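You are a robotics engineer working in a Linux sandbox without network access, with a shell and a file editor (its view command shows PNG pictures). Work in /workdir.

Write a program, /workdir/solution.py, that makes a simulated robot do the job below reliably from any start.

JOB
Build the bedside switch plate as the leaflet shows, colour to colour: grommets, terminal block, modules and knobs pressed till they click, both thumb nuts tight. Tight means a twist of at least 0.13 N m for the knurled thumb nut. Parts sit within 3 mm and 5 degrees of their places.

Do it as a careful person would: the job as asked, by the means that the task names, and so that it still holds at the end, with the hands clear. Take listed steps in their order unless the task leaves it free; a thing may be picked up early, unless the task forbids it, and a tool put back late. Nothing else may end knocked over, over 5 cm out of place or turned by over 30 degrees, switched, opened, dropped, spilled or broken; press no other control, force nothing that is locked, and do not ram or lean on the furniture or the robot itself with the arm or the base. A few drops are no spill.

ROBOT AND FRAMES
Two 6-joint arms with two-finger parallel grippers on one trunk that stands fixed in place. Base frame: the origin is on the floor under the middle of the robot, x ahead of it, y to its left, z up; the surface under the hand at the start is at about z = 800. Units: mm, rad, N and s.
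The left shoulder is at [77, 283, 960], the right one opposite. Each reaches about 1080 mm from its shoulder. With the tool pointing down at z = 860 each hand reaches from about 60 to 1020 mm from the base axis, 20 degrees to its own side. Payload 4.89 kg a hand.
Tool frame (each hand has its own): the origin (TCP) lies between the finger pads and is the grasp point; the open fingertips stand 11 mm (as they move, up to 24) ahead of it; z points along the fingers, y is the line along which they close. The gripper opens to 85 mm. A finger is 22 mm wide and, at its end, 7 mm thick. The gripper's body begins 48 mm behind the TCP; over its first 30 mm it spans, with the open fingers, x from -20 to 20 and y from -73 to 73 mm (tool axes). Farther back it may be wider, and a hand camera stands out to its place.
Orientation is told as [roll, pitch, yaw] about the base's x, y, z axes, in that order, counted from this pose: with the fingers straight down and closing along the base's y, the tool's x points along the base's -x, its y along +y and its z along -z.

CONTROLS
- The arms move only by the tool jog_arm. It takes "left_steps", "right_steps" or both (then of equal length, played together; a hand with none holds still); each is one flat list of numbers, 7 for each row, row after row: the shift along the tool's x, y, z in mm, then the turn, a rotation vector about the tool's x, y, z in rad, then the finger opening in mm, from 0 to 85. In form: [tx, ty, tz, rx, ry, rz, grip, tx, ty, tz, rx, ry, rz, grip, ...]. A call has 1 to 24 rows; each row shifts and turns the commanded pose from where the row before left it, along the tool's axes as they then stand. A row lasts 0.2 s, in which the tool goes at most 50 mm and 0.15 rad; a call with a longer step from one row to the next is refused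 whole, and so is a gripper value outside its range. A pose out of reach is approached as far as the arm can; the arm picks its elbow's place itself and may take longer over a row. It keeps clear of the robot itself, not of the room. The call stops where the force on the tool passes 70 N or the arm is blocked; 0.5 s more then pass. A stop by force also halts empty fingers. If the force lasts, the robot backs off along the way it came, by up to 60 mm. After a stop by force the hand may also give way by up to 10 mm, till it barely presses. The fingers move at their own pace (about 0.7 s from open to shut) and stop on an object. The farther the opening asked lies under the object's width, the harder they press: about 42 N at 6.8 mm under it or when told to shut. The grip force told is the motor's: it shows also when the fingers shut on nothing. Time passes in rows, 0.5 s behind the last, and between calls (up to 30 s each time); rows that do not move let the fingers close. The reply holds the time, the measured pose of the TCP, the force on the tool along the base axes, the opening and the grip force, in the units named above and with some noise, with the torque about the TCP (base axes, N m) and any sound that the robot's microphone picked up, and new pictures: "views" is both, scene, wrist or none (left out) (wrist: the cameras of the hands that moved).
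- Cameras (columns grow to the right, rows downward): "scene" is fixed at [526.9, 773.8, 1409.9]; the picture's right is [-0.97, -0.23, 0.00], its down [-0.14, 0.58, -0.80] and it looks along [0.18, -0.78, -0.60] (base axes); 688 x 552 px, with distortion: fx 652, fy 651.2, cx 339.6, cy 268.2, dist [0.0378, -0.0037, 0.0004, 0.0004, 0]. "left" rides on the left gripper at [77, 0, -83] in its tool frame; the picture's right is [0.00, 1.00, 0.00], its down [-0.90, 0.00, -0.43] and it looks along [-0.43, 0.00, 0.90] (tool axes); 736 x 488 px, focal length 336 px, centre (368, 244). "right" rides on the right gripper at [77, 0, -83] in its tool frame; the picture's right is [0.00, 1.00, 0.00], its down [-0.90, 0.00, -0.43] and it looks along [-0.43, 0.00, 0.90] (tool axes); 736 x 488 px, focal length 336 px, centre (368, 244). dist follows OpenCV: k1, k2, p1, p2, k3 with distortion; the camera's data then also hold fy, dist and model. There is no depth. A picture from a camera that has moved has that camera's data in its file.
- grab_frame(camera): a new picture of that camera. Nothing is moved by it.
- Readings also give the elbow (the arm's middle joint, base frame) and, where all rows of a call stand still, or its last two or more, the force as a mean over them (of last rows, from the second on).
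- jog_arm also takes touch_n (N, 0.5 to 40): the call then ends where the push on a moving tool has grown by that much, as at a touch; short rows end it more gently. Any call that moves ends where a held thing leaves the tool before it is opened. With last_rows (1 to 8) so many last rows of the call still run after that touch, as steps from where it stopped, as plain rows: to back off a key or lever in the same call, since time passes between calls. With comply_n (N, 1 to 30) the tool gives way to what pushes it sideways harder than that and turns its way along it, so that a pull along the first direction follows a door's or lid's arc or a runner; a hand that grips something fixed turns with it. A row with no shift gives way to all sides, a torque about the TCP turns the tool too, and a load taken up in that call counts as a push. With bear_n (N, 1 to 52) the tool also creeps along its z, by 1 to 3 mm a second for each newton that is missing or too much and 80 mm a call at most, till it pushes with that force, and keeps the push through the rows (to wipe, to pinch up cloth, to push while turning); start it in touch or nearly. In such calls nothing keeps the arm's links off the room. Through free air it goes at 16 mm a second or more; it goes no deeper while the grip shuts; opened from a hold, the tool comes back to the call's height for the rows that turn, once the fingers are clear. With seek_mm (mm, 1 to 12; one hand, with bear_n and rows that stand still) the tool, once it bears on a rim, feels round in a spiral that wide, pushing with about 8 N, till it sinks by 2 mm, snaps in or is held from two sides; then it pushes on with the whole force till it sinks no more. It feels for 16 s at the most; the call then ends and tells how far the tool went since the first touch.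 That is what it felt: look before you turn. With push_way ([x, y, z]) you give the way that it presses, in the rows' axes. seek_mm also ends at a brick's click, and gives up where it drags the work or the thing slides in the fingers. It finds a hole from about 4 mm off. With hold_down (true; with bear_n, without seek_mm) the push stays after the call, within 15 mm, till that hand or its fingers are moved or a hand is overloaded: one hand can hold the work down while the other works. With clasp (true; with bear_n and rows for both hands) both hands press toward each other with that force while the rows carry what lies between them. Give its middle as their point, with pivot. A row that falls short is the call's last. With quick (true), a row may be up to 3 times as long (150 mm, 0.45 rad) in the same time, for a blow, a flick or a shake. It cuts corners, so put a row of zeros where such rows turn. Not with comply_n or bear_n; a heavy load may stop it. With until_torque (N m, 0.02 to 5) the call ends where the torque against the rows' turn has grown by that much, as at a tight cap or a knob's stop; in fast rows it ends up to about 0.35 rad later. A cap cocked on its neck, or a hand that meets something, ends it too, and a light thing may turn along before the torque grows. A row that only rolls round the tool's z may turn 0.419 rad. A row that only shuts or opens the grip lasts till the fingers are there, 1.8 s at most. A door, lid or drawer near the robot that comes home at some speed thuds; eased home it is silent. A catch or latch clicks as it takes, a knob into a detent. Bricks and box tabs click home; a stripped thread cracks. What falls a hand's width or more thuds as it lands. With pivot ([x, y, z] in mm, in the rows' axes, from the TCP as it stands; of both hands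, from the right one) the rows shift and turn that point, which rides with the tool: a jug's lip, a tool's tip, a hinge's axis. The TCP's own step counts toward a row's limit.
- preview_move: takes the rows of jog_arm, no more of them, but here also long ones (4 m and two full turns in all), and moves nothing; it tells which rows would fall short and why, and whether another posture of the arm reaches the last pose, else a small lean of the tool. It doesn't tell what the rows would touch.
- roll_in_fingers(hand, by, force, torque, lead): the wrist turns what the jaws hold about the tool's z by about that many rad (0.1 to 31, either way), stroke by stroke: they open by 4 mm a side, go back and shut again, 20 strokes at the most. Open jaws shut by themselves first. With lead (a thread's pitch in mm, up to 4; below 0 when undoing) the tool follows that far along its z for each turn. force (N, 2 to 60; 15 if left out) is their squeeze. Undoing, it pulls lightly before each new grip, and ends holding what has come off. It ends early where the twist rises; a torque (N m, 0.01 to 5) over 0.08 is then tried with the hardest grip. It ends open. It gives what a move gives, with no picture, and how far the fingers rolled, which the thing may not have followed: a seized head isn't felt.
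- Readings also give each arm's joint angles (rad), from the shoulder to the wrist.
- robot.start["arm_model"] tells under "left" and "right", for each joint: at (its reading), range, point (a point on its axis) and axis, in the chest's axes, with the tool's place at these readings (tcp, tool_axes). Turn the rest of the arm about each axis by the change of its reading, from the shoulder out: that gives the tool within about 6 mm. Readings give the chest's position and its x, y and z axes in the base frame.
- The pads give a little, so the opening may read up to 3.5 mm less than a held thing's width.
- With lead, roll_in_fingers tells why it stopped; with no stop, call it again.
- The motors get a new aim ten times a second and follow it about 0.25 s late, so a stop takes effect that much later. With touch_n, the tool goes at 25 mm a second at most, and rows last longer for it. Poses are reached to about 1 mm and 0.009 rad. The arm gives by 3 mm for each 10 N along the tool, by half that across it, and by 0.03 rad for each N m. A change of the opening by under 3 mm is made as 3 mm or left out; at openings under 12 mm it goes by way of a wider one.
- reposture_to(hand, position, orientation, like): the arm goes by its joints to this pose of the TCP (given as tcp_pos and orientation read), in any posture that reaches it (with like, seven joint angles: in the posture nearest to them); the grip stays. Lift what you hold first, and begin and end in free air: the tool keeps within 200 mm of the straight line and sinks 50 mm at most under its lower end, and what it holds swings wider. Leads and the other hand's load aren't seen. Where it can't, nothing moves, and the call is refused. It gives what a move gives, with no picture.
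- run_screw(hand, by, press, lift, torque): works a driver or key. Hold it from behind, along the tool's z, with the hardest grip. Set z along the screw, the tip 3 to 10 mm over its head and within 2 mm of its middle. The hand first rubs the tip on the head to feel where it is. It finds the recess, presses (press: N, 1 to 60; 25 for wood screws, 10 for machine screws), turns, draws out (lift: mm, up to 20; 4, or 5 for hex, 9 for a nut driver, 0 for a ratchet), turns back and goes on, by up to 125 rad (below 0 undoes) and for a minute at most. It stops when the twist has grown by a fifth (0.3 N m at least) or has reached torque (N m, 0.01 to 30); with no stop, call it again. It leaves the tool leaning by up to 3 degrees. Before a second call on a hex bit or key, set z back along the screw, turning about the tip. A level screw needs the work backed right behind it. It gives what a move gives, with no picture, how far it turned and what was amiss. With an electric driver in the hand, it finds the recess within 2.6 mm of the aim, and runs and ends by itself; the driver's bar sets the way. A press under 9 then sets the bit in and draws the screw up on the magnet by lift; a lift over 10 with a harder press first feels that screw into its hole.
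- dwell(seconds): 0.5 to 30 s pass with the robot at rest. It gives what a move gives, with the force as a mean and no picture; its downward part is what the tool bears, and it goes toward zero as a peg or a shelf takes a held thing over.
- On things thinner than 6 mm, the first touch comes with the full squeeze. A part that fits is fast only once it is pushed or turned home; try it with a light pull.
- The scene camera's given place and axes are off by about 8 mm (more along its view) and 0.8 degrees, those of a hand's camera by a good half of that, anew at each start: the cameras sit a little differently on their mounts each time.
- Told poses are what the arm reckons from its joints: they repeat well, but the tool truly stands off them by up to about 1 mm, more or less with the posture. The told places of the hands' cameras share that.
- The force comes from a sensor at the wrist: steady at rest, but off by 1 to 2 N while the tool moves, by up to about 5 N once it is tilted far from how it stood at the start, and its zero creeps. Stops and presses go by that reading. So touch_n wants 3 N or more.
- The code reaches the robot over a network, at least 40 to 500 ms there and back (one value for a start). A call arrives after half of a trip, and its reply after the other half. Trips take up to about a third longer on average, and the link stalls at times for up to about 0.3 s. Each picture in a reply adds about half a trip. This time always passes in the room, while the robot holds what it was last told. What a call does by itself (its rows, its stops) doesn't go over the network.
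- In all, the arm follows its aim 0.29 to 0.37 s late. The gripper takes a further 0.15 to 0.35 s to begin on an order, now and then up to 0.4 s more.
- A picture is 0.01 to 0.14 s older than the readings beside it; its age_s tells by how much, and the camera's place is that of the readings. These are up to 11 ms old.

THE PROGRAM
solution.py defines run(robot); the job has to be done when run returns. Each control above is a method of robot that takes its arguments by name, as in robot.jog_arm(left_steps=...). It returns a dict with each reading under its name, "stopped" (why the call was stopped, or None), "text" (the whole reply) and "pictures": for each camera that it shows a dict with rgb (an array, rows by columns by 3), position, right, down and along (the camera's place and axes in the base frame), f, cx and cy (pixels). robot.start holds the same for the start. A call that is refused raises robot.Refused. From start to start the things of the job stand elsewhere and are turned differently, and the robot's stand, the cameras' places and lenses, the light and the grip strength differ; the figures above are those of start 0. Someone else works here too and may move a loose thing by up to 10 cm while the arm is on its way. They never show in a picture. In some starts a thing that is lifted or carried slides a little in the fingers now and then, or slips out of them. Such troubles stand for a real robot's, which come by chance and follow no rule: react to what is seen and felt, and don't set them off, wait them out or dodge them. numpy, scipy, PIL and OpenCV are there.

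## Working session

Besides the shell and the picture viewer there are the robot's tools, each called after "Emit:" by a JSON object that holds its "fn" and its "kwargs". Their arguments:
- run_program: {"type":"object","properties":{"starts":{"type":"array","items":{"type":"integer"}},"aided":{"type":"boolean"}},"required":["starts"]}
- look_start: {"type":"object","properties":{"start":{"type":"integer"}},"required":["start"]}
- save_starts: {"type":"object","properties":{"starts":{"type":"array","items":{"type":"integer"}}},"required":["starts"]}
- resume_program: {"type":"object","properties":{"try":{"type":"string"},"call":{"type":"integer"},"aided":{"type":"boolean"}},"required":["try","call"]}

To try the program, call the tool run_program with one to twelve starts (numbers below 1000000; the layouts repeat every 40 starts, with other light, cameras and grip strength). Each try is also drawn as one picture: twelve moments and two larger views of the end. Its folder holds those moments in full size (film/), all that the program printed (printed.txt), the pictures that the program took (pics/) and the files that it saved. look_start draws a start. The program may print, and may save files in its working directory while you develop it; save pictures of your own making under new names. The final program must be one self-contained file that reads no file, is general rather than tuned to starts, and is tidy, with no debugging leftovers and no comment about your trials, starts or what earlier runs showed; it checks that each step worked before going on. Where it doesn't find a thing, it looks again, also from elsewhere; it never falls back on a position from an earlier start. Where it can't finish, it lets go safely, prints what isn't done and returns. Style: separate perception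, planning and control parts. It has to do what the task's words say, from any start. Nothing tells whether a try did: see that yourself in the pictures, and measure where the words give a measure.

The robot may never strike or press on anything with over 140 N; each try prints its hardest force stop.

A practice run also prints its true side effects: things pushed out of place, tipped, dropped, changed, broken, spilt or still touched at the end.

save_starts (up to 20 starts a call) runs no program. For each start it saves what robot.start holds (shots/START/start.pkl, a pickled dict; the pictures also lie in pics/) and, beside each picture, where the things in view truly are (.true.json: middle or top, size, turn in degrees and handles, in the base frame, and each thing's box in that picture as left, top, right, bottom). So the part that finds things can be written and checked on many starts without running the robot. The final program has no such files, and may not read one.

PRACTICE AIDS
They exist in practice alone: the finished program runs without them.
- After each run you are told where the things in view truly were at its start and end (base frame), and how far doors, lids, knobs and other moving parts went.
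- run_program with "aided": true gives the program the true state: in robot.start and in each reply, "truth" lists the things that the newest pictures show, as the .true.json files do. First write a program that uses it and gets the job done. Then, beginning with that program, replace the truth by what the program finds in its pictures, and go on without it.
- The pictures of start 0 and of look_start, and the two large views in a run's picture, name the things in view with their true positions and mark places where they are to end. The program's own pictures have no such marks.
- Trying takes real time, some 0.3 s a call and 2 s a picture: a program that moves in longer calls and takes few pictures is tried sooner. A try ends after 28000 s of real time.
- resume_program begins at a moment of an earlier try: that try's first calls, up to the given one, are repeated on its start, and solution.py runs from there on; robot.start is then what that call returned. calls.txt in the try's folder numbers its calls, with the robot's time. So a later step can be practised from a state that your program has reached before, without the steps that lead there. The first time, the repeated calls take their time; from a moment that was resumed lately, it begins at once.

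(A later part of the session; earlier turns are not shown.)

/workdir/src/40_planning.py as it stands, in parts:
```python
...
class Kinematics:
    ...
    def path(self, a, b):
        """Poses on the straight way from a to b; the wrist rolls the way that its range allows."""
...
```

View /tmp/sheet049_0.png

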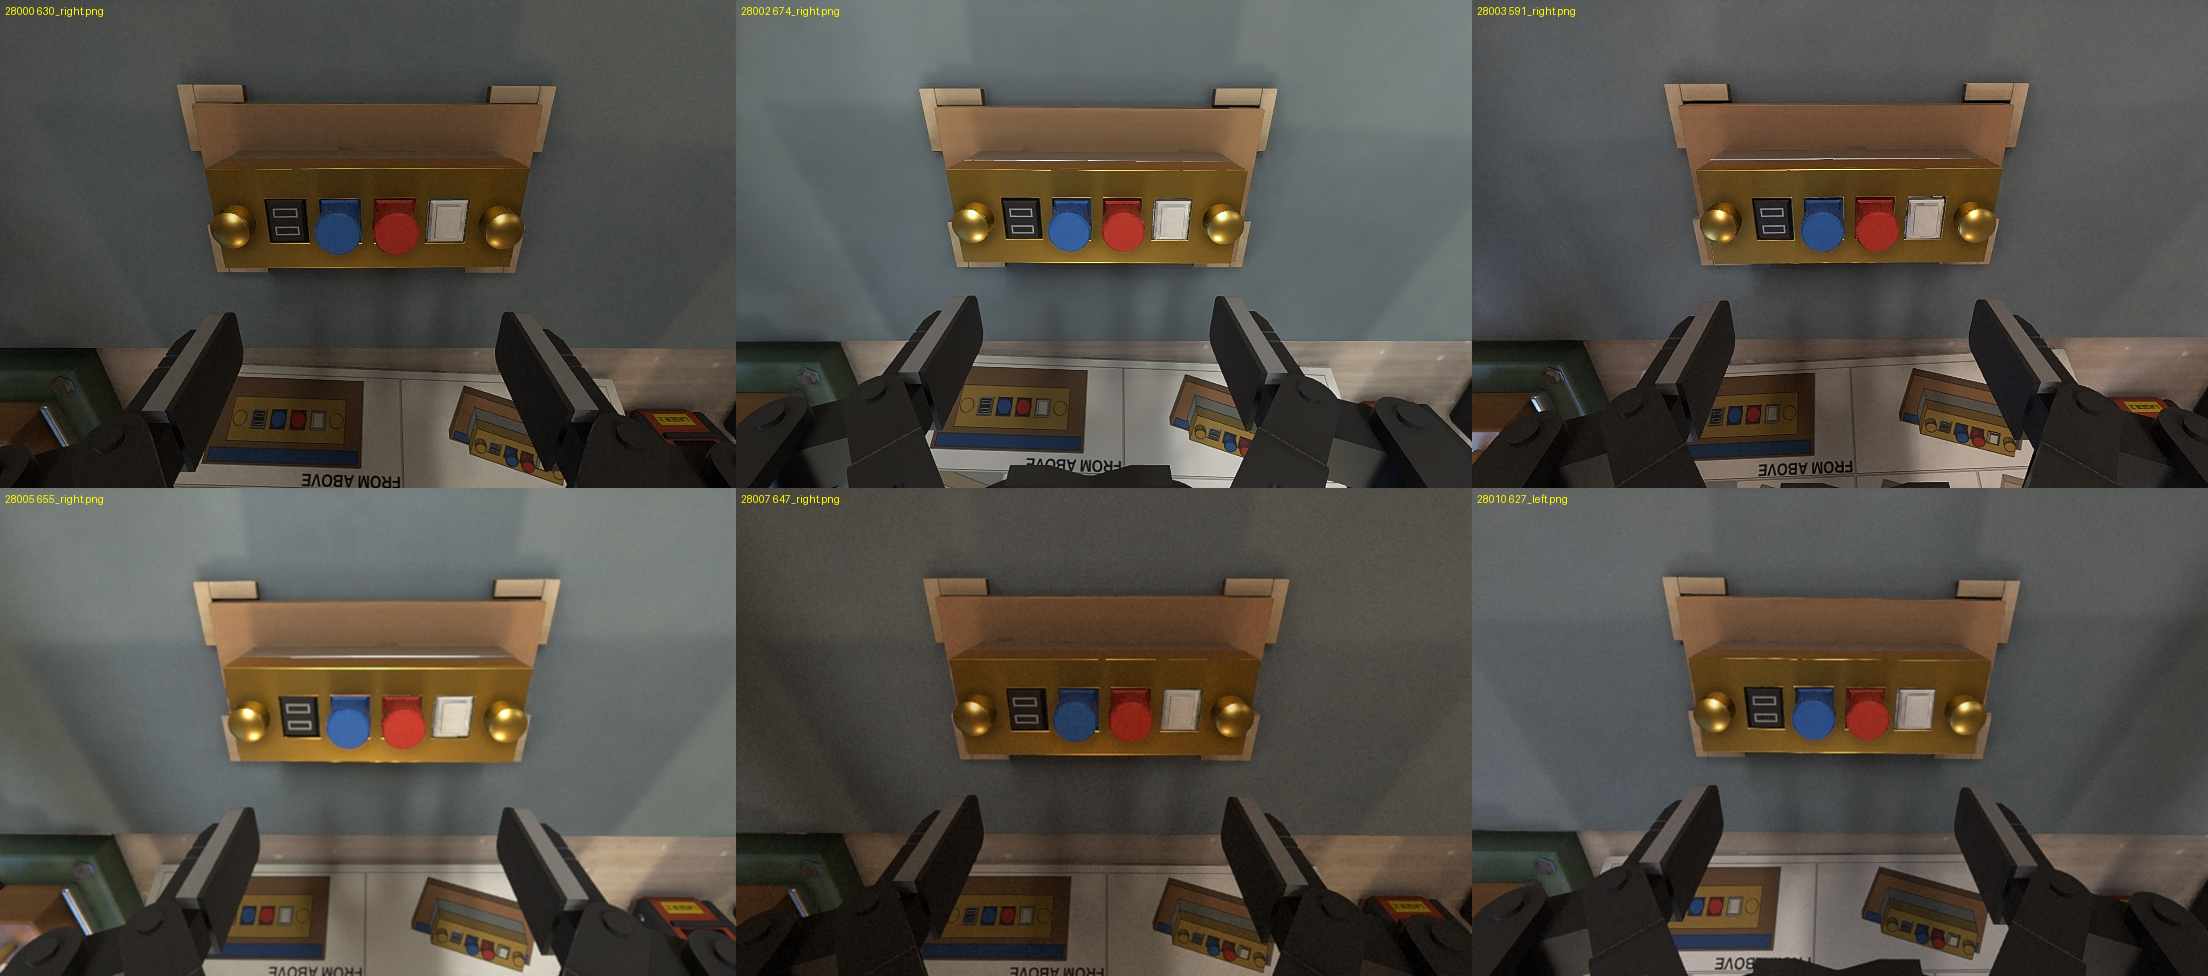

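View /tmp/sheet049_1.png

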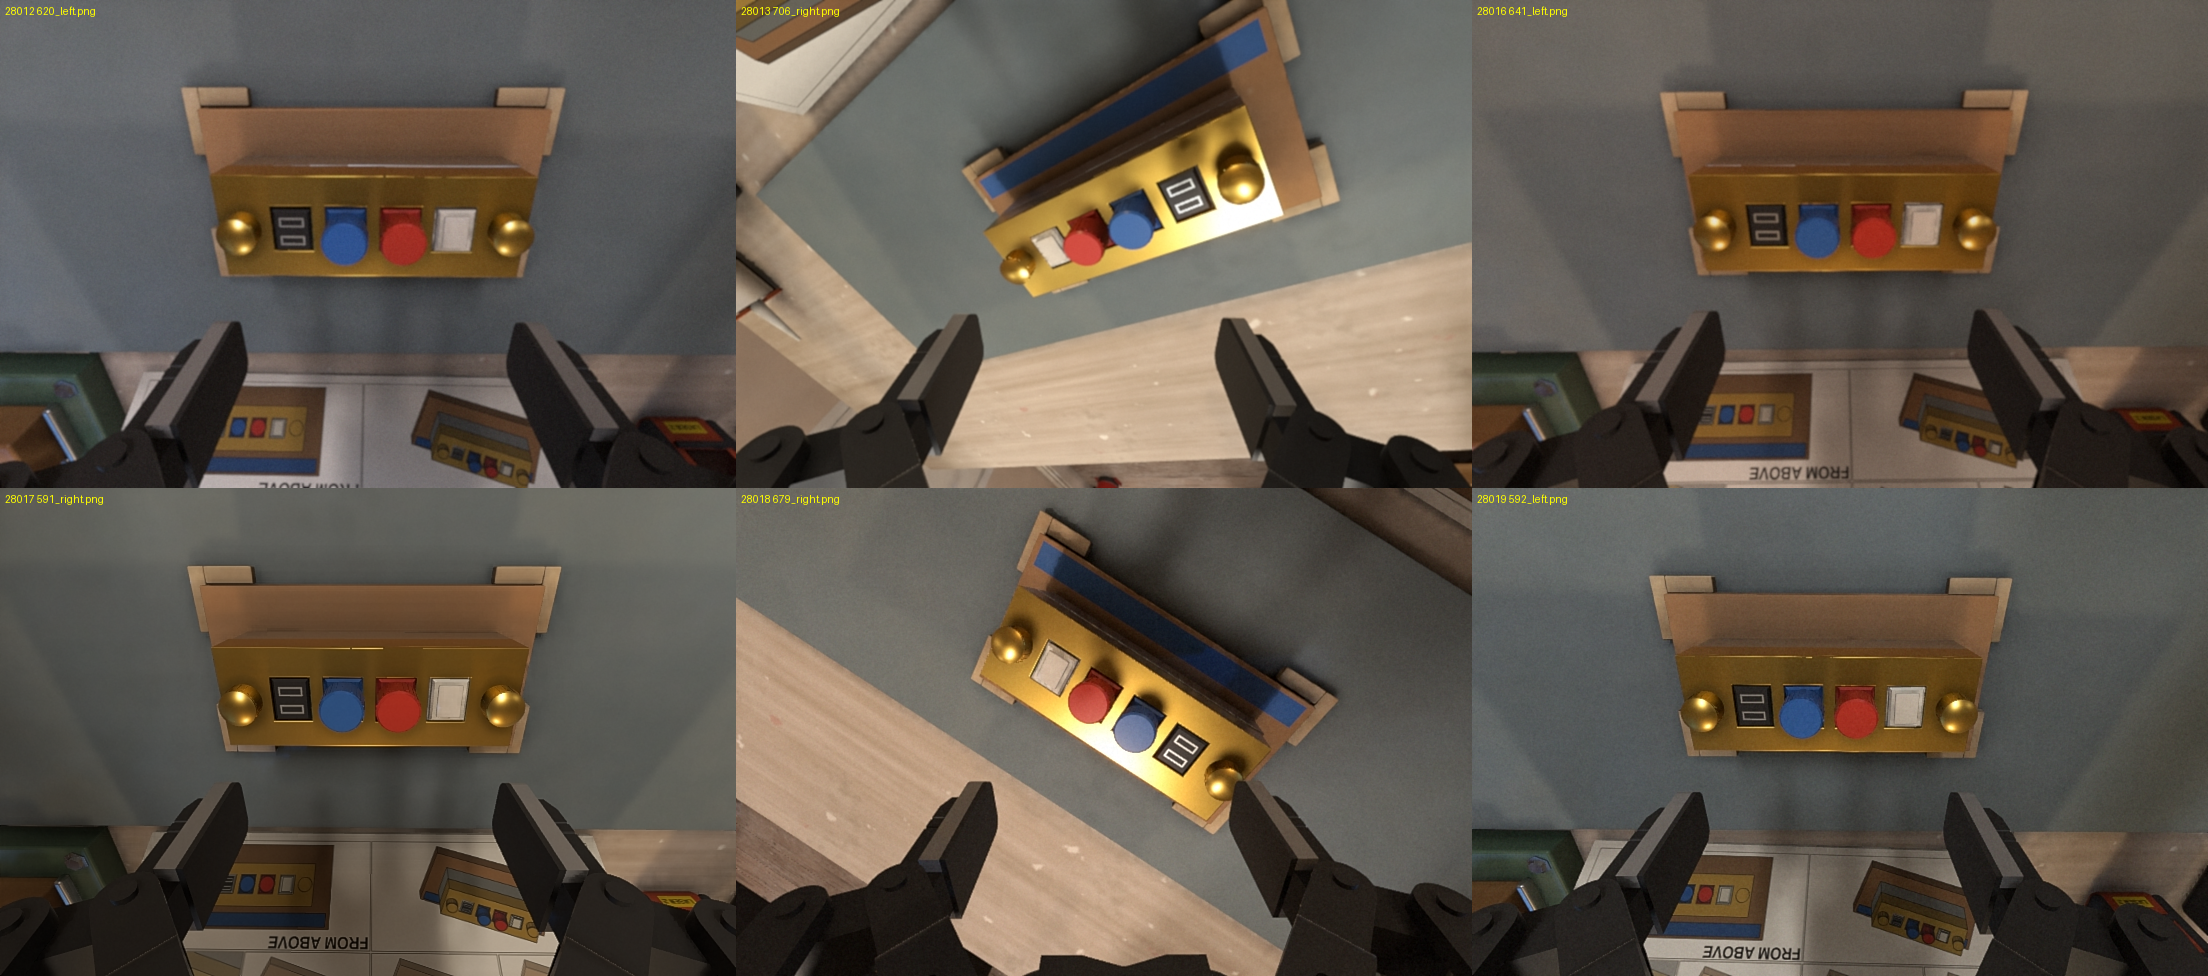

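Emit:
{"fn": "run_program", "kwargs": {"starts": [28021,28022,28023,28025,28026,28027,28028,28030,28032,28033,28035,28038]}}

```text
start 28021: the program ran to its end; ended at 1274 s after 580 calls; force stops 0; side effects: none; picture: runs/050_start28021/film.png
truly, at the start (base frame, mm): grey grid frame middle [730.0, 315.0, 816.0], turned -90.0 degrees; brass faceplate middle [825.0, 315.0, 824.0], turned -90.0 degrees; rubber cable grommet middle [663.0, 134.0, 820.0], turned -173.0 degrees; rubber cable grommet middle [683.0, 324.0, 820.0], turned 5.0 degrees; earth terminal block middle [662.0, 183.0, 819.0], turned 136.0 degrees; rocker switch module middle [787.0, -258.0, 824.0], turned -43.0 degrees; red dimmer module middle [886.0, -77.0, 824.0], turned -178.0 degrees; blue dimmer module middle [752.0, -153.0, 824.0], turned 67.0 degrees; charger module middle [855.0, 56.0, 824.0], turned 34.0 degrees; knurled thumb nut middle [894.0, -259.0, 819.0], turned 179.0 degrees; red dimmer knob middle [703.0, -259.0, 820.0], turned 58.0 degrees; knurled thumb nut middle [568.0, -137.0, 807.0], turned 177.0 degrees; blue dimmer knob middle [679.0, -190.0, 820.0], turned 73.0 degrees; drill driver chuck middle [837.0, 510.0, 1007.0], turned to -0.0 degrees (shut 0.0, open 360.0); mounted steel back box middle [750.0, 90.0, 851.0], turned -90.0 degrees; switch kit board middle [760.0, 90.0, 810.0], turned -90.0 degrees
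truly, at the end (base frame, mm): brass faceplate middle [749.0, 90.0, 870.0], turned -90.0 degrees; rocker switch module middle [748.0, 132.0, 867.0], turned -90.0 degrees; red dimmer module middle [749.0, 104.0, 873.0], turned 90.0 degrees; blue dimmer module middle [749.0, 76.0, 873.0], turned 90.0 degrees; charger module middle [749.0, 48.0, 867.0], turned 90.0 degrees; knurled thumb nut middle [749.0, 23.0, 889.0], turned 74.0 degrees; red dimmer knob middle [749.0, 104.0, 892.0], turned 142.0 degrees; knurled thumb nut middle [749.0, 159.0, 889.0], turned 102.0 degrees; blue dimmer knob middle [749.0, 76.0, 892.0], turned 162.0 degrees; glue gun switch middle [750.0, -520.0, 949.0], turned to -8.0 degrees (shut -8.0, open 8.0); socket tester middle [700.0, -693.0, 940.0], turned -180.0 degrees; glue gun trigger middle [741.0, -504.0, 885.0], slid to -0.0 (shut 0.0, open 12.0)
truly, parts that move: drill driver chuck turns from 0 (shut) to 360 (open) degrees: -0 at the start, -0 to -0 on the way, -0 at the end; glue gun switch turns from -8 (shut) to 8 (open) degrees: -8 at the start, -8 to -8 on the way, -8 at the end; drill driver trigger slides from 0 (shut) to 8 (open) mm: -0 at the start, -0 to -0 on the way, -0 at the end; drill driver battery release button slides from 0 (shut) to 4 (open) mm: -0 at the start, -0 to -0 on the way, -0 at the end; arbor press ram slides from 0 (shut) to 40 (open) mm: -0 at the start, -0 to -0 on the way, -0 at the end; fluted dowel slides from 0 (shut) to 25 (open) mm: 0 at the start, 0 to 0 on the way, 0 at the end; glue gun trigger slides from 0 (shut) to 12 (open) mm: -0 at the start, -0 to -0 on the way, -0 at the end; laser level switch turns from -8 (shut) to 8 (open) degrees: -8 at the start, -8 to -8 on the way, -8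 at the end
The switch plate is built.

start 28022: the program ran to its end; ended at 1382 s after 624 calls; force stops 0; side effects: none; picture: runs/050_start28022/film.png
truly, at the start (base frame, mm): grey grid frame middle [830.0, 265.0, 816.0], turned -90.0 degrees; brass faceplate middle [925.0, 265.0, 824.0], turned -90.0 degrees; rubber cable grommet middle [760.0, 195.0, 820.0], turned -90.0 degrees; rubber cable grommet middle [758.0, 145.0, 820.0], turned 25.0 degrees; earth terminal block middle [761.0, 277.0, 819.0], turned -148.0 degrees; rocker switch module middle [766.0, -71.0, 824.0], turned 166.0 degrees; red dimmer module middle [864.0, -122.0, 824.0], turned -148.0 degrees; blue dimmer module middle [963.0, -186.0, 824.0], turned 151.0 degrees; charger module middle [971.0, 85.0, 824.0], turned -170.0 degrees; knurled thumb nut middle [760.0, -125.0, 819.0], turned -90.0 degrees; red dimmer knob middle [810.0, -289.0, 820.0], turned -94.0 degrees; knurled thumb nut middle [762.0, -203.0, 819.0], turned 32.0 degrees; blue dimmer knob middle [689.0, -267.0, 808.0], turned 175.0 degrees; glue gun switch middle [850.0, -570.0, 949.0], turned to -8.0 degrees (shut -8.0, open 8.0); glue gun trigger middle [841.0, -554.0, 885.0], slid to -0.0 (shut 0.0, open 12.0); glue gun middle [836.0, -546.0, 873.0], turned -150.0 degrees
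truly, at the end (base frame, mm): brass faceplate middle [851.0, 39.0, 870.0], turned 90.0 degrees; rocker switch module middle [852.0, 80.0, 867.0], turned 90.0 degrees; red dimmer module middle [852.0, 52.0, 873.0], turned -89.0 degrees; blue dimmer module middle [852.0, 24.0, 873.0], turned 90.0 degrees; charger module middle [852.0, -4.0, 867.0], turned 90.0 degrees; knurled thumb nut middle [851.0, 107.0, 889.0], turned -171.0 degrees; red dimmer knob middle [852.0, 52.0, 892.0], turned 75.0 degrees; knurled thumb nut middle [851.0, -29.0, 889.0], turned 38.0 degrees; blue dimmer knob middle [852.0, 24.0, 892.0], turned -41.0 degrees
truly, parts that move: glue gun switch turns from -8 (shut) to 8 (open) degrees: -8 at the start, -8 to -8 on the way, -8 at the end; glue gun trigger slides from 0 (shut) to 12 (open) mm: -0 at the start, -0 to -0 on the way, -0 at the end; drill driver chuck turns from 0 (shut) to 360 (open) degrees: -0 at the start, -0 to -0 on the way, -0 at the end; laser level switch turns from -8 (shut) to 8 (open) degrees: -8 at the start, -8 to -8 on the way, -8 at the end; drill driver battery release button slides from 0 (shut) to 4 (open) mm: -0 at the start, -0 to -0 on the way, -0 at the end; arbor press ram slides from 0 (shut) to 40 (open) mm: -0 at the start, -0 to -0 on the way, -0 at the end; fluted dowel slides from 0 (shut) to 25 (open) mm: 0 at the start, 0 to 0 on the way, 0 at the end
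The switch plate is built.

start 28023: the program ran to its end; ended at 1713 s after 647 calls; force stops 0; side effects: none; picture: runs/050_start28023/film.png
truly, at the start (base frame, mm): grey grid frame middle [730.0, 265.0, 816.0], turned -90.0 degrees; brass faceplate middle [825.0, 265.0, 824.0], turned -90.0 degrees; rubber cable grommet middle [660.0, 115.0, 820.0], turned 117.0 degrees; rubber cable grommet middle [652.0, 159.0, 820.0], turned 14.0 degrees; earth terminal block middle [651.0, 273.0, 819.0], turned -111.0 degrees; rocker switch module middle [823.0, -305.0, 824.0], turned 168.0 degrees; red dimmer module middle [842.0, -120.0, 824.0], turned 152.0 degrees; blue dimmer module middle [777.0, -306.0, 824.0], turned -144.0 degrees; charger module middle [845.0, -5.0, 824.0], turned 115.0 degrees; knurled thumb nut middle [764.0, -208.0, 819.0], turned 115.0 degrees; red dimmer knob middle [717.0, -348.0, 811.0], turned -7.0 degrees; knurled thumb nut middle [664.0, -225.0, 819.0], turned 3.0 degrees; blue dimmer knob middle [623.0, -136.0, 820.0], turned -84.0 degrees; arbor press ram middle [975.0, -280.0, 990.0], slid to -0.0 (shut 0.0, open 40.0); drill driver chuck middle [837.0, 460.0, 1007.0], turned to -0.0 degrees (shut 0.0, open 360.0); mounted steel back box middle [750.0, 40.0, 851.0], turned -90.0 degrees
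truly, at the end (base frame, mm): brass faceplate middle [752.0, 40.0, 870.0], turned -90.0 degrees; rocker switch module middle [752.0, 82.0, 867.0], turned -90.0 degrees; red dimmer module middle [752.0, 54.0, 873.0], turned 90.0 degrees; blue dimmer module middle [752.0, 26.0, 873.0], turned 90.0 degrees; charger module middle [752.0, -2.0, 867.0], turned 90.0 degrees; knurled thumb nut middle [751.0, 109.0, 889.0], turned -175.0 degrees; red dimmer knob middle [752.0, 54.0, 892.0], turned -104.0 degrees; knurled thumb nut middle [751.0, -27.0, 889.0], turned -56.0 degrees; blue dimmer knob middle [752.0, 26.0, 892.0], turned -13.0 degrees; glue gun switch middle [750.0, -570.0, 949.0], turned to -8.0 degrees (shut -8.0, open 8.0); glue gun trigger middle [741.0, -555.0, 885.0], slid to -0.0 (shut 0.0, open 12.0)
truly, parts that move: arbor press ram slides from 0 (shut) to 40 (open) mm: -0 at the start, -0 to -0 on the way, -0 at the end; drill driver chuck turns from 0 (shut) to 360 (open) degrees: -0 at the start, -0 to -0 on the way, -0 at the end; drill driver battery release button slides from 0 (shut) to 4 (open) mm: -0 at the start, -0 to -0 on the way, -0 at the end; fluted dowel slides from 0 (shut) to 25 (open) mm: 0 at the start, 0 to 0 on the way, 0 at the end; laser level switch turns from -8 (shut) to 8 (open) degrees: -8 at the start, -8 to -8 on the way, -8 at the end; glue gun trigger slides from 0 (shut) to 12 (open) mm: -0 at the start, -0 to -0 on the way, -0 at the end; glue gun switch turns from -8 (shut) to 8 (open) degrees: -8 at the start, -8 to -8 on the way, -8 at the end
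Trouble with the terminal block: the fingers missed the part.
Trouble with the grid frame: the part slipped from the fingers.
The switch plate is built.

start 28025: the program ran to its end; ended at 1302 s after 613 calls; force stops 0; side effects: none; picture: runs/050_start28025/film.png
truly, at the start (base frame, mm): grey grid frame middle [780.0, 215.0, 816.0], turned -90.0 degrees; brass faceplate middle [910.0, 166.0, 824.0], turned -80.0 degrees; rubber cable grommet middle [734.0, 123.0, 820.0], turned -8.0 degrees; rubber cable grommet middle [710.0, 195.0, 820.0], turned -90.0 degrees; earth terminal block middle [710.0, 255.0, 819.0], turned -90.0 degrees; rocker switch module middle [932.0, -337.0, 824.0], turned 25.0 degrees; red dimmer module middle [898.0, -31.0, 824.0], turned -116.0 degrees; blue dimmer module middle [898.0, -259.0, 824.0], turned -168.0 degrees; charger module middle [917.0, -129.0, 824.0], turned 106.0 degrees; knurled thumb nut middle [705.0, -102.0, 819.0], turned -134.0 degrees; red dimmer knob middle [627.0, -265.0, 808.0], turned -96.0 degrees; knurled thumb nut middle [739.0, -255.0, 819.0], turned 138.0 degrees; blue dimmer knob middle [680.0, -287.0, 820.0], turned -73.0 degrees; drill driver chuck middle [887.0, 410.0, 1007.0], turned to -0.0 degrees (shut 0.0, open 360.0)
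truly, at the end (base frame, mm): brass faceplate middle [801.0, -10.0, 870.0], turned -90.0 degrees; rocker switch module middle [800.0, 32.0, 867.0], turned 89.0 degrees; red dimmer module middle [800.0, 4.0, 873.0], turned -90.0 degrees; blue dimmer module middle [800.0, -24.0, 873.0], turned 89.0 degrees; charger module middle [800.0, -52.0, 867.0], turned 90.0 degrees; knurled thumb nut middle [801.0, 58.0, 889.0], turned 153.0 degrees; red dimmer knob middle [800.0, 4.0, 892.0], turned -15.0 degrees; knurled thumb nut middle [800.0, -78.0, 889.0], turned -160.0 degrees; blue dimmer knob middle [800.0, -24.0, 892.0], turned 14.0 degrees
truly, parts that move: drill driver chuck turns from 0 (shut) to 360 (open) degrees: -0 at the start, -0 to -0 on the way, -0 at the end; drill driver trigger slides from 0 (shut) to 8 (open) mm: -0 at the start, -0 to -0 on the way, -0 at the end; drill driver direction switch slides from 0 (shut) to 8 (open) mm: 0 at the start, 0 to 0 on the way, 0 at the end; arbor press ram slides from 0 (shut) to 40 (open) mm: -0 at the start, -0 to -0 on the way, -0 at the end; fluted dowel slides from 0 (shut) to 25 (open) mm: 0 at the start, 0 to 0 on the way, 0 at the end; glue gun trigger slides from 0 (shut) to 12 (open) mm: -0 at the start, -0 to -0 on the way, -0 at the end; drill driver battery release button slides from 0 (shut) to 4 (open) mm: -0 at the start, -0 to -0 on the way, -0 at the end; laser level switch turns from -8 (shut) to 8 (open) degrees: -8 at the start, -8 to -8 on the way, -8 at the end
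Trouble with the grommet: the part is no longer where it was.
The switch plate is built.

start 28026: the program ran to its end; ended at 1327 s after 575 calls; force stops 0; side effects: none; picture: runs/050_start28026/film.png
truly, at the start (base frame, mm): grey grid frame middle [780.0, 365.0, 816.0], turned -90.0 degrees; brass faceplate middle [875.0, 365.0, 824.0], turned -90.0 degrees; rubber cable grommet middle [704.0, 361.0, 820.0], turned 39.0 degrees; rubber cable grommet middle [704.0, 233.0, 820.0], turned 21.0 degrees; earth terminal block middle [710.0, 405.0, 819.0], turned -90.0 degrees; rocker switch module middle [832.0, -76.0, 824.0], turned -152.0 degrees; red dimmer module middle [900.0, 36.0, 824.0], turned -97.0 degrees; blue dimmer module middle [673.0, -15.0, 824.0], turned -5.0 degrees; charger module middle [893.0, 109.0, 824.0], turned -174.0 degrees; knurled thumb nut middle [705.0, 52.0, 819.0], turned 61.0 degrees; red dimmer knob middle [723.0, -90.0, 820.0], turned 125.0 degrees; knurled thumb nut middle [651.0, -116.0, 807.0], turned 127.0 degrees; blue dimmer knob middle [715.0, -50.0, 820.0], turned -82.0 degrees; mounted steel back box middle [800.0, 140.0, 851.0], turned -90.0 degrees; drill driver chuck middle [887.0, 560.0, 1007.0], turned to -0.0 degrees (shut 0.0, open 360.0); switch kit board middle [810.0, 140.0, 810.0], turned -90.0 degrees
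truly, at the end (base frame, mm): brass faceplate middle [801.0, 139.0, 870.0], turned -90.0 degrees; rocker switch module middle [800.0, 181.0, 867.0], turned 90.0 degrees; red dimmer module middle [800.0, 153.0, 873.0], turned -90.0 degrees; blue dimmer module middle [800.0, 125.0, 873.0], turned 90.0 degrees; charger module middle [800.0, 97.0, 867.0], turned 90.0 degrees; knurled thumb nut middle [801.0, 207.0, 889.0], turned -79.0 degrees; red dimmer knob middle [800.0, 153.0, 892.0], turned 63.0 degrees; knurled thumb nut middle [801.0, 71.0, 889.0], turned -6.0 degrees; blue dimmer knob middle [800.0, 125.0, 892.0], turned -150.0 degrees
truly, parts that move: drill driver chuck turns from 0 (shut) to 360 (open) degrees: -0 at the start, -0 to -0 on the way, -0 at the end; drill driver trigger slides from 0 (shut) to 8 (open) mm: -0 at the start, -0 to -0 on the way, -0 at the end; drill driver battery release button slides from 0 (shut) to 4 (open) mm: -0 at the start, -0 to -0 on the way, -0 at the end; arbor press ram slides from 0 (shut) to 40 (open) mm: -0 at the start, -0 to -0 on the way, -0 at the end; fluted dowel slides from 0 (shut) to 25 (open) mm: 0 at the start, 0 to 0 on the way, 0 at the end; glue gun trigger slides from 0 (shut) to 12 (open) mm: -0 at the start, -0 to -0 on the way, -0 at the end; laser level switch turns from -8 (shut) to 8 (open) degrees: -8 at the start, -8 to -8 on the way, -8 at the end
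The switch plate is built.

start 28027: the program ran to its end; ended at 1394 s after 564 calls; force stops 0; side effects: none; picture: runs/050_start28027/film.png
truly, at the start (base frame, mm): grey grid frame middle [780.0, 215.0, 816.0], turned -90.0 degrees; brass faceplate middle [875.0, 215.0, 824.0], turned -90.0 degrees; rubber cable grommet middle [715.0, 208.0, 820.0], turned 110.0 degrees; rubber cable grommet middle [704.0, 107.0, 820.0], turned 20.0 degrees; earth terminal block middle [710.0, 255.0, 819.0], turned -90.0 degrees; rocker switch module middle [801.0, -251.0, 824.0], turned -127.0 degrees; red dimmer module middle [829.0, -157.0, 824.0], turned 118.0 degrees; blue dimmer module middle [840.0, -336.0, 824.0], turned -47.0 degrees; charger module middle [919.0, -40.0, 824.0], turned -160.0 degrees; knurled thumb nut middle [674.0, -147.0, 819.0], turned 46.0 degrees; red dimmer knob middle [722.0, -352.0, 820.0], turned 64.0 degrees; knurled thumb nut middle [686.0, -259.0, 819.0], turned -36.0 degrees; blue dimmer knob middle [742.0, -287.0, 820.0], turned -179.0 degrees; glue gun switch middle [800.0, -620.0, 949.0], turned to -8.0 degrees (shut -8.0, open 8.0); glue gun trigger middle [791.0, -605.0, 885.0], slid to -0.0 (shut 0.0, open 12.0); arbor press ram middle [1025.0, -330.0, 990.0], slid to -0.0 (shut 0.0, open 40.0)
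truly, at the end (base frame, mm): brass faceplate middle [800.0, -9.0, 870.0], turned -90.0 degrees; rocker switch module middle [799.0, 32.0, 867.0], turned -89.0 degrees; red dimmer module middle [799.0, 4.0, 873.0], turned 91.0 degrees; blue dimmer module middle [799.0, -24.0, 873.0], turned -89.0 degrees; charger module middle [799.0, -52.0, 867.0], turned -90.0 degrees; knurled thumb nut middle [800.0, 59.0, 889.0], turned -28.0 degrees; red dimmer knob middle [799.0, 4.0, 892.0], turned -16.0 degrees; knurled thumb nut middle [800.0, -77.0, 889.0], turned 37.0 degrees; blue dimmer knob middle [799.0, -24.0, 892.0], turned -102.0 degrees
truly, parts that move: glue gun switch turns from -8 (shut) to 8 (open) degrees: -8 at the start, -8 to -8 on the way, -8 at the end; glue gun trigger slides from 0 (shut) to 12 (open) mm: -0 at the start, -0 to -0 on the way, -0 at the end; arbor press ram slides from 0 (shut) to 40 (open) mm: -0 at the start, -0 to -0 on the way, -0 at the end; drill driver chuck turns from 0 (shut) to 360 (open) degrees: -0 at the start, -0 to -0 on the way, -0 at the end; drill driver battery release button slides from 0 (shut) to 4 (open) mm: -0 at the start, -0 to -0 on the way, -0 at the end; fluted dowel slides from 0 (shut) to 25 (open) mm: 0 at the start, 0 to 0 on the way, 0 at the end; laser level switch turns from -8 (shut) to 8 (open) degrees: -8 at the start, -8 to -8 on the way, -8 at the end
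Trouble with the grid frame: the part slipped from the fingers.
The switch plate is built.

start 28028: the program ran to its end; ended at 1476 s after 607 calls; force stops 0; side effects: none; picture: runs/050_start28028/film.png
truly, at the start (base frame, mm): grey grid frame middle [671.0, 261.0, 816.0], turned 81.0 degrees; brass faceplate middle [789.0, 253.0, 824.0], turned 85.0 degrees; rubber cable grommet middle [601.0, 299.0, 820.0], turned -92.0 degrees; rubber cable grommet middle [610.0, 245.0, 820.0], turned -90.0 degrees; earth terminal block middle [611.0, 150.0, 819.0], turned 45.0 degrees; rocker switch module middle [737.0, -306.0, 824.0], turned 174.0 degrees; red dimmer module middle [825.0, -139.0, 824.0], turned 17.0 degrees; blue dimmer module middle [831.0, -286.0, 824.0], turned -98.0 degrees; charger module middle [716.0, -97.0, 824.0], turned 115.0 degrees; knurled thumb nut middle [740.0, -239.0, 819.0], turned 160.0 degrees; red dimmer knob middle [618.0, -313.0, 820.0], turned 69.0 degrees; knurled thumb nut middle [666.0, -162.0, 819.0], turned -22.0 degrees; blue dimmer knob middle [695.0, -269.0, 820.0], turned 173.0 degrees; glue gun switch middle [700.0, -570.0, 949.0], turned to -8.0 degrees (shut -8.0, open 8.0); drill driver chuck middle [787.0, 460.0, 1007.0], turned to -0.0 degrees (shut 0.0, open 360.0); mounted steel back box middle [700.0, 40.0, 851.0], turned -90.0 degrees
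truly, at the end (base frame, mm): brass faceplate middle [700.0, 40.0, 870.0], turned 90.0 degrees; rocker switch module middle [700.0, 82.0, 867.0], turned 89.0 degrees; red dimmer module middle [700.0, 54.0, 873.0], turned 89.0 degrees; blue dimmer module middle [700.0, 26.0, 873.0], turned 89.0 degrees; charger module middle [699.0, -2.0, 867.0], turned 89.0 degrees; knurled thumb nut middle [700.0, -27.0, 889.0], turned 57.0 degrees; red dimmer knob middle [700.0, 54.0, 892.0], turned -14.0 degrees; knurled thumb nut middle [700.0, 109.0, 889.0], turned -98.0 degrees; blue dimmer knob middle [700.0, 26.0, 892.0], turned 76.0 degrees; glue gun switch middle [700.0, -570.0, 949.0], turned to -8.0 degrees (shut -8.0, open 8.0); glue gun trigger middle [691.0, -555.0, 885.0], slid to -0.0 (shut 0.0, open 12.0); socket tester middle [650.0, -743.0, 940.0], turned 180.0 degrees; glue gun middle [686.0, -546.0, 873.0], turned -150.0 degrees
truly, parts that move: glue gun switch turns from -8 (shut) to 8 (open) degrees: -8 at the start, -8 to -8 on the way, -8 at the end; drill driver chuck turns from 0 (shut) to 360 (open) degrees: -0 at the start, -0 to -0 on the way, -0 at the end; glue gun trigger slides from 0 (shut) to 12 (open) mm: -0 at the start, -0 to -0 on the way, -0 at the end; drill driver battery release button slides from 0 (shut) to 4 (open) mm: -0 at the start, -0 to -0 on the way, -0 at the end; arbor press ram slides from 0 (shut) to 40 (open) mm: -0 at the start, -0 to -0 on the way, -0 at the end; fluted dowel slides from 0 (shut) to 25 (open) mm: 0 at the start, 0 to 0 on the way, 0 at the end
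Trouble with the rocker switch: the part is no longer where it was.
Trouble with the faceplate: the part slipped from the fingers.
The switch plate is built.

start 28030: the program ran to its end; ended at 1325 s after 570 calls; force stops 0; side effects: none; picture: runs/050_start28030/film.png
truly, at the start (base frame, mm): grey grid frame middle [730.0, 315.0, 816.0], turned -90.0 degrees; brass faceplate middle [825.0, 315.0, 824.0], turned -90.0 degrees; rubber cable grommet middle [684.0, 227.0, 820.0], turned -6.0 degrees; rubber cable grommet middle [660.0, 295.0, 820.0], turned -90.0 degrees; earth terminal block middle [660.0, 355.0, 819.0], turned -90.0 degrees; rocker switch module middle [782.0, -97.0, 824.0], turned -146.0 degrees; red dimmer module middle [839.0, 120.0, 824.0], turned -73.0 degrees; blue dimmer module middle [832.0, -118.0, 824.0], turned -20.0 degrees; charger module middle [729.0, -54.0, 824.0], turned -103.0 degrees; knurled thumb nut middle [875.0, -242.0, 819.0], turned 20.0 degrees; red dimmer knob middle [583.0, -113.0, 808.0], turned -3.0 degrees; knurled thumb nut middle [690.0, -154.0, 819.0], turned -108.0 degrees; blue dimmer knob middle [738.0, -293.0, 808.0], turned 56.0 degrees; drill driver chuck middle [837.0, 510.0, 1007.0], turned to -0.0 degrees (shut 0.0, open 360.0); mounted steel back box middle [750.0, 90.0, 851.0], turned -90.0 degrees; switch kit board middle [760.0, 90.0, 810.0], turned -90.0 degrees
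truly, at the end (base frame, mm): brass faceplate middle [751.0, 90.0, 870.0], turned -90.0 degrees; rocker switch module middle [750.0, 133.0, 867.0], turned 90.0 degrees; red dimmer module middle [750.0, 105.0, 873.0], turned -90.0 degrees; blue dimmer module middle [750.0, 77.0, 873.0], turned -90.0 degrees; charger module middle [750.0, 49.0, 867.0], turned -90.0 degrees; knurled thumb nut middle [750.0, 23.0, 889.0], turned -84.0 degrees; red dimmer knob middle [750.0, 105.0, 892.0], turned 62.0 degrees; knurled thumb nut middle [750.0, 159.0, 889.0], turned -179.0 degrees; blue dimmer knob middle [750.0, 77.0, 892.0], turned 75.0 degrees; glue gun switch middle [750.0, -520.0, 949.0], turned to -8.0 degrees (shut -8.0, open 8.0); socket tester middle [700.0, -693.0, 940.0], turned -180.0 degrees; glue gun trigger middle [741.0, -504.0, 885.0], slid to -0.0 (shut 0.0, open 12.0)
truly, parts that move: drill driver chuck turns from 0 (shut) to 360 (open) degrees: -0 at the start, -0 to -0 on the way, -0 at the end; glue gun switch turns from -8 (shut) to 8 (open) degrees: -8 at the start, -8 to -8 on the way, -8 at the end; glue gun trigger slides from 0 (shut) to 12 (open) mm: -0 at the start, -0 to -0 on the way, -0 at the end; drill driver battery release button slides from 0 (shut) to 4 (open) mm: -0 at the start, -0 to -0 on the way, -0 at the end; arbor press ram slides from 0 (shut) to 40 (open) mm: -0 at the start, -0 to -0 on the way, -0 at the end; fluted dowel slides from 0 (shut) to 25 (open) mm: 0 at the start, 0 to 0 on the way, 0 at the end
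The switch plate is built.

start 28032: the program ran to its end; ended at 1389 s after 603 calls; force stops 0; side effects: none; picture: runs/050_start28032/film.png
truly, at the start (base frame, mm): grey grid frame middle [780.0, 315.0, 816.0], turned -90.0 degrees; brass faceplate middle [875.0, 315.0, 824.0], turned -90.0 degrees; rubber cable grommet middle [703.0, 261.0, 820.0], turned 112.0 degrees; rubber cable grommet middle [712.0, 92.0, 820.0], turned 18.0 degrees; earth terminal block middle [727.0, 350.0, 819.0], turned 85.0 degrees; rocker switch module middle [892.0, -138.0, 824.0], turned 145.0 degrees; red dimmer module middle [890.0, 72.0, 824.0], turned 96.0 degrees; blue dimmer module middle [931.0, -254.0, 824.0], turned 131.0 degrees; charger module middle [914.0, 16.0, 824.0], turned -78.0 degrees; knurled thumb nut middle [742.0, -57.0, 819.0], turned 136.0 degrees; red dimmer knob middle [626.0, -154.0, 808.0], turned -96.0 degrees; knurled thumb nut middle [681.0, -114.0, 819.0], turned -79.0 degrees; blue dimmer knob middle [736.0, -225.0, 820.0], turned 144.0 degrees; mounted steel back box middle [800.0, 90.0, 851.0], turned -90.0 degrees; switch kit board middle [810.0, 90.0, 810.0], turned -90.0 degrees
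truly, at the end (base frame, mm): brass faceplate middle [801.0, 92.0, 870.0], turned -90.0 degrees; rocker switch module middle [800.0, 134.0, 867.0], turned 90.0 degrees; red dimmer module middle [800.0, 106.0, 873.0], turned 90.0 degrees; blue dimmer module middle [800.0, 78.0, 873.0], turned 90.0 degrees; charger module middle [800.0, 50.0, 867.0], turned -90.0 degrees; knurled thumb nut middle [801.0, 159.0, 889.0], turned 57.0 degrees; red dimmer knob middle [800.0, 106.0, 892.0], turned -145.0 degrees; knurled thumb nut middle [800.0, 23.0, 889.0], turned 150.0 degrees; blue dimmer knob middle [800.0, 78.0, 892.0], turned -141.0 degrees
truly, parts that move: drill driver chuck turns from 0 (shut) to 360 (open) degrees: -0 at the start, -0 to -0 on the way, -0 at the end; drill driver trigger slides from 0 (shut) to 8 (open) mm: -0 at the start, -0 to -0 on the way, -0 at the end; drill driver battery release button slides from 0 (shut) to 4 (open) mm: -0 at the start, -0 to -0 on the way, -0 at the end; arbor press ram slides from 0 (shut) to 40 (open) mm: -0 at the start, -0 to -0 on the way, -0 at the end; fluted dowel slides from 0 (shut) to 25 (open) mm: 0 at the start, 0 to 0 on the way, 0 at the end; glue gun trigger slides from 0 (shut) to 12 (open) mm: -0 at the start, -0 to -0 on the way, -0 at the end; laser level switch turns from -8 (shut) to 8 (open) degrees: -8 at the start, -8 to -8 on the way, -8 at the end
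Trouble with the grid frame: the fingers missed the part.
The switch plate is built.

start 28033: the program ran to its end; ended at 1411 s after 602 calls; force stops 0; side effects: none; picture: runs/050_start28033/film.png
truly, at the start (base frame, mm): grey grid frame middle [730.0, 315.0, 816.0], turned -90.0 degrees; brass faceplate middle [825.0, 315.0, 824.0], turned -90.0 degrees; rubber cable grommet middle [664.0, 146.0, 820.0], turned -177.0 degrees; rubber cable grommet middle [660.0, 295.0, 820.0], turned -90.0 degrees; earth terminal block middle [660.0, 355.0, 819.0], turned -90.0 degrees; rocker switch module middle [874.0, -124.0, 824.0], turned -135.0 degrees; red dimmer module middle [841.0, 93.0, 824.0], turned 122.0 degrees; blue dimmer module middle [852.0, -222.0, 824.0], turned 128.0 degrees; charger module middle [878.0, -22.0, 824.0], turned -76.0 degrees; knurled thumb nut middle [755.0, -147.0, 819.0], turned -129.0 degrees; red dimmer knob middle [600.0, -182.0, 808.0], turned -91.0 degrees; knurled thumb nut middle [645.0, -210.0, 819.0], turned -136.0 degrees; blue dimmer knob middle [690.0, -255.0, 820.0], turned -138.0 degrees; mounted steel back box middle [750.0, 90.0, 851.0], turned -90.0 degrees; switch kit board middle [760.0, 90.0, 810.0], turned -90.0 degrees; drill driver middle [945.0, 510.0, 944.0], turned 90.0 degrees
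truly, at the end (base frame, mm): brass faceplate middle [750.0, 90.0, 870.0], turned -90.0 degrees; rocker switch module middle [749.0, 132.0, 867.0], turned -90.0 degrees; red dimmer module middle [749.0, 104.0, 873.0], turned 90.0 degrees; charger module middle [750.0, 48.0, 867.0], turned -90.0 degrees; knurled thumb nut middle [750.0, 159.0, 889.0], turned 146.0 degrees; red dimmer knob middle [749.0, 104.0, 892.0], turned -168.0 degrees; knurled thumb nut middle [749.0, 23.0, 889.0], turned 152.0 degrees; glue gun switch middle [750.0, -520.0, 949.0], turned to -8.0 degrees (shut -8.0, open 8.0); socket tester middle [700.0, -693.0, 940.0], turned -180.0 degrees; glue gun trigger middle [741.0, -504.0, 885.0], slid to -0.0 (shut 0.0, open 12.0)
truly, parts that move: glue gun switch turns from -8 (shut) to 8 (open) degrees: -8 at the start, -8 to -8 on the way, -8 at the end; glue gun trigger slides from 0 (shut) to 12 (open) mm: -0 at the start, -0 to -0 on the way, -0 at the end; drill driver battery release button slides from 0 (shut) to 4 (open) mm: -0 at the start, -0 to -0 on the way, -0 at the end; drill driver trigger slides from 0 (shut) to 8 (open) mm: -0 at the start, -0 to -0 on the way, -0 at the end; arbor press ram slides from 0 (shut) to 40 (open) mm: -0 at the start, -0 to -0 on the way, -0 at the end; fluted dowel slides from 0 (shut) to 25 (open) mm: 0 at the start, 0 to 0 on the way, 0 at the end
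Trouble with the grommet: the part is no longer where it was.
The switch plate is built.

start 28035: the program ran to its end; ended at 1306 s after 601 calls; force stops 0; side effects: none; picture: runs/050_start28035/film.png
truly, at the start (base frame, mm): grey grid frame middle [780.0, 265.0, 816.0], turned -90.0 degrees; brass faceplate middle [875.0, 265.0, 824.0], turned -90.0 degrees; rubber cable grommet middle [727.0, 250.0, 820.0], turned -76.0 degrees; rubber cable grommet middle [725.0, 324.0, 820.0], turned 64.0 degrees; earth terminal block middle [701.0, 119.0, 819.0], turned -51.0 degrees; rocker switch module middle [928.0, -173.0, 824.0], turned -117.0 degrees; red dimmer module middle [777.0, -113.0, 824.0], turned 46.0 degrees; blue dimmer module middle [901.0, -306.0, 824.0], turned 130.0 degrees; charger module middle [911.0, 62.0, 824.0], turned -43.0 degrees; knurled thumb nut middle [853.0, -283.0, 819.0], turned 172.0 degrees; red dimmer knob middle [738.0, -293.0, 820.0], turned -130.0 degrees; knurled thumb nut middle [782.0, -301.0, 819.0], turned 149.0 degrees; blue dimmer knob middle [626.0, -169.0, 808.0], turned -59.0 degrees; drill driver chuck middle [887.0, 460.0, 1007.0], turned to -0.0 degrees (shut 0.0, open 360.0)
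truly, at the end (base frame, mm): brass faceplate middle [801.0, 40.0, 870.0], turned -90.0 degrees; rocker switch module middle [802.0, 82.0, 867.0], turned -89.0 degrees; red dimmer module middle [802.0, 54.0, 873.0], turned 90.0 degrees; blue dimmer module middle [802.0, 26.0, 873.0], turned 90.0 degrees; charger module middle [802.0, -2.0, 867.0], turned -90.0 degrees; knurled thumb nut middle [801.0, 108.0, 889.0], turned 63.0 degrees; red dimmer knob middle [802.0, 54.0, 892.0], turned 151.0 degrees; knurled thumb nut middle [801.0, -28.0, 889.0], turned -140.0 degrees; blue dimmer knob middle [802.0, 26.0, 892.0], turned 17.0 degrees
truly, parts that move: drill driver chuck turns from 0 (shut) to 360 (open) degrees: -0 at the start, -0 to -0 on the way, -0 at the end; drill driver trigger slides from 0 (shut) to 8 (open) mm: -0 at the start, -0 to -0 on the way, -0 at the end; drill driver battery release button slides from 0 (shut) to 4 (open) mm: -0 at the start, -0 to -0 on the way, -0 at the end; arbor press ram slides from 0 (shut) to 40 (open) mm: -0 at the start, -0 to -0 on the way, -0 at the end; fluted dowel slides from 0 (shut) to 25 (open) mm: 0 at the start, 0 to 0 on the way, 0 at the end; glue gun trigger slides from 0 (shut) to 12 (open) mm: -0 at the start, -0 to -0 on the way, -0 at the end; laser level switch turns from -8 (shut) to 8 (open) degrees: -8 at the start, -8 to -8 on the way, -8 at the end
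Trouble with the rocker switch: the part is no longer where it was.
The switch plate is built.

start 28038: the program ran to its end; ended at 1396 s after 592 calls; force stops 0; side effects: none; picture: runs/050_start28038/film.png
truly, at the start (base frame, mm): grey grid frame middle [830.0, 265.0, 816.0], turned -90.0 degrees; brass faceplate middle [934.0, 253.0, 824.0], turned -63.0 degrees; rubber cable grommet middle [760.0, 195.0, 820.0], turned -90.0 degrees; rubber cable grommet middle [757.0, 262.0, 820.0], turned 146.0 degrees; earth terminal block middle [757.0, 28.0, 819.0], turned -99.0 degrees; rocker switch module middle [872.0, -224.0, 824.0], turned 35.0 degrees; red dimmer module middle [840.0, -125.0, 834.0], turned -90.0 degrees; blue dimmer module middle [979.0, -246.0, 824.0], turned -54.0 degrees; charger module middle [973.0, 19.0, 824.0], turned 34.0 degrees; knurled thumb nut middle [955.0, -294.0, 819.0], turned 116.0 degrees; red dimmer knob middle [797.0, -180.0, 820.0], turned 159.0 degrees; knurled thumb nut middle [766.0, -295.0, 819.0], turned 112.0 degrees; blue dimmer knob middle [749.0, -246.0, 820.0], turned 118.0 degrees; glue gun switch middle [850.0, -570.0, 949.0], turned to -8.0 degrees (shut -8.0, open 8.0); glue gun trigger middle [841.0, -555.0, 885.0], slid to -0.0 (shut 0.0, open 12.0); glue gun middle [836.0, -546.0, 873.0], turned -150.0 degrees
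truly, at the end (base frame, mm): brass faceplate middle [849.0, 39.0, 870.0], turned -90.0 degrees; rocker switch module middle [849.0, 80.0, 867.0], turned 89.0 degrees; red dimmer module middle [849.0, 52.0, 873.0], turned -90.0 degrees; blue dimmer module middle [849.0, 24.0, 873.0], turned -90.0 degrees; charger module middle [849.0, -4.0, 867.0], turned 89.0 degrees; knurled thumb nut middle [850.0, -29.0, 889.0], turned 34.0 degrees; red dimmer knob middle [849.0, 52.0, 892.0], turned -37.0 degrees; knurled thumb nut middle [850.0, 107.0, 889.0], turned 37.0 degrees; blue dimmer knob middle [849.0, 24.0, 892.0], turned -165.0 degrees
truly, parts that move: glue gun switch turns from -8 (shut) to 8 (open) degrees: -8 at the start, -8 to -8 on the way, -8 at the end; glue gun trigger slides from 0 (shut) to 12 (open) mm: -0 at the start, -0 to -0 on the way, -0 at the end; drill driver chuck turns from 0 (shut) to 360 (open) degrees: -0 at the start, -0 to -0 on the way, -0 at the end; arbor press ram slides from 0 (shut) to 40 (open) mm: -0 at the start, -0 to -0 on the way, -0 at the end; drill driver battery release button slides from 0 (shut) to 4 (open) mm: -0 at the start, -0 to -0 on the way, -0 at the end; laser level switch turns from -8 (shut) to 8 (open) degrees: -8 at the start, -8 to -8 on the way, -8 at the end; fluted dowel slides from 0 (shut) to 25 (open) mm: 0 at the start, 0 to 0 on the way, 0 at the end; arbor press lever turns from 0 (shut) to 100 (open) degrees: -0 at the start, -0 to -0 on the way, -0 at the end
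The switch plate is built.
```

```bash
cd /workdir; python3 - <<'E'
import glob,os
from PIL import Image, ImageDraw
ds=sorted(glob.glob('runs/050_start*'))
ims=[]
for d in ds:
    p=sorted(glob.glob(d+'/pics/*.png'))[-1]
    im=Image.open(p).convert('RGB')
    ImageDraw.Draw(im).text((5,5),d[-5:]+' '+os.path.basename(p),fill=(255,255,0))
    ims.append(im)
w,h=ims[0].size
for k in range(2):
    S=Image.new('RGB',(w*3,h*2))
    for i,im in enumerate(ims[k*6:k*6+6]):
        S.paste(im.resize((w,h)),((i%3)*w,(i//3)*h))
    S.save(f'/tmp/sheet050_{k}.png')
E
ls runs/050_start28033/film; tail -8 runs/050_start28033/calls.txt | cut -c1-220; for s in 28023 28027 28028; do echo == $s; grep -n -i -E "thud|left the|slip|fell|leaves" runs/050_start$s/calls.txt | cut -c1-260 | head; done
```

```text
00_0s.png
01_40s.png
02_91s.png
03_163s.png
04_228s.png
05_317s.png
06_394s.png
07_552s.png
08_757s.png
09_1002s.png
10_1217s.png
11_1411s.png
595 1396.1 s jog_arm
596 1397.1 s jog_arm
597 1398.2 s jog_arm
598 1400.3 s jog_arm
599 1400.7 s grab_frame
600 1404.7 s jog_arm
601 1405.0 s grab_frame
602 1411.0 s jog_arm
== 28023
== 28027
== 28028
```

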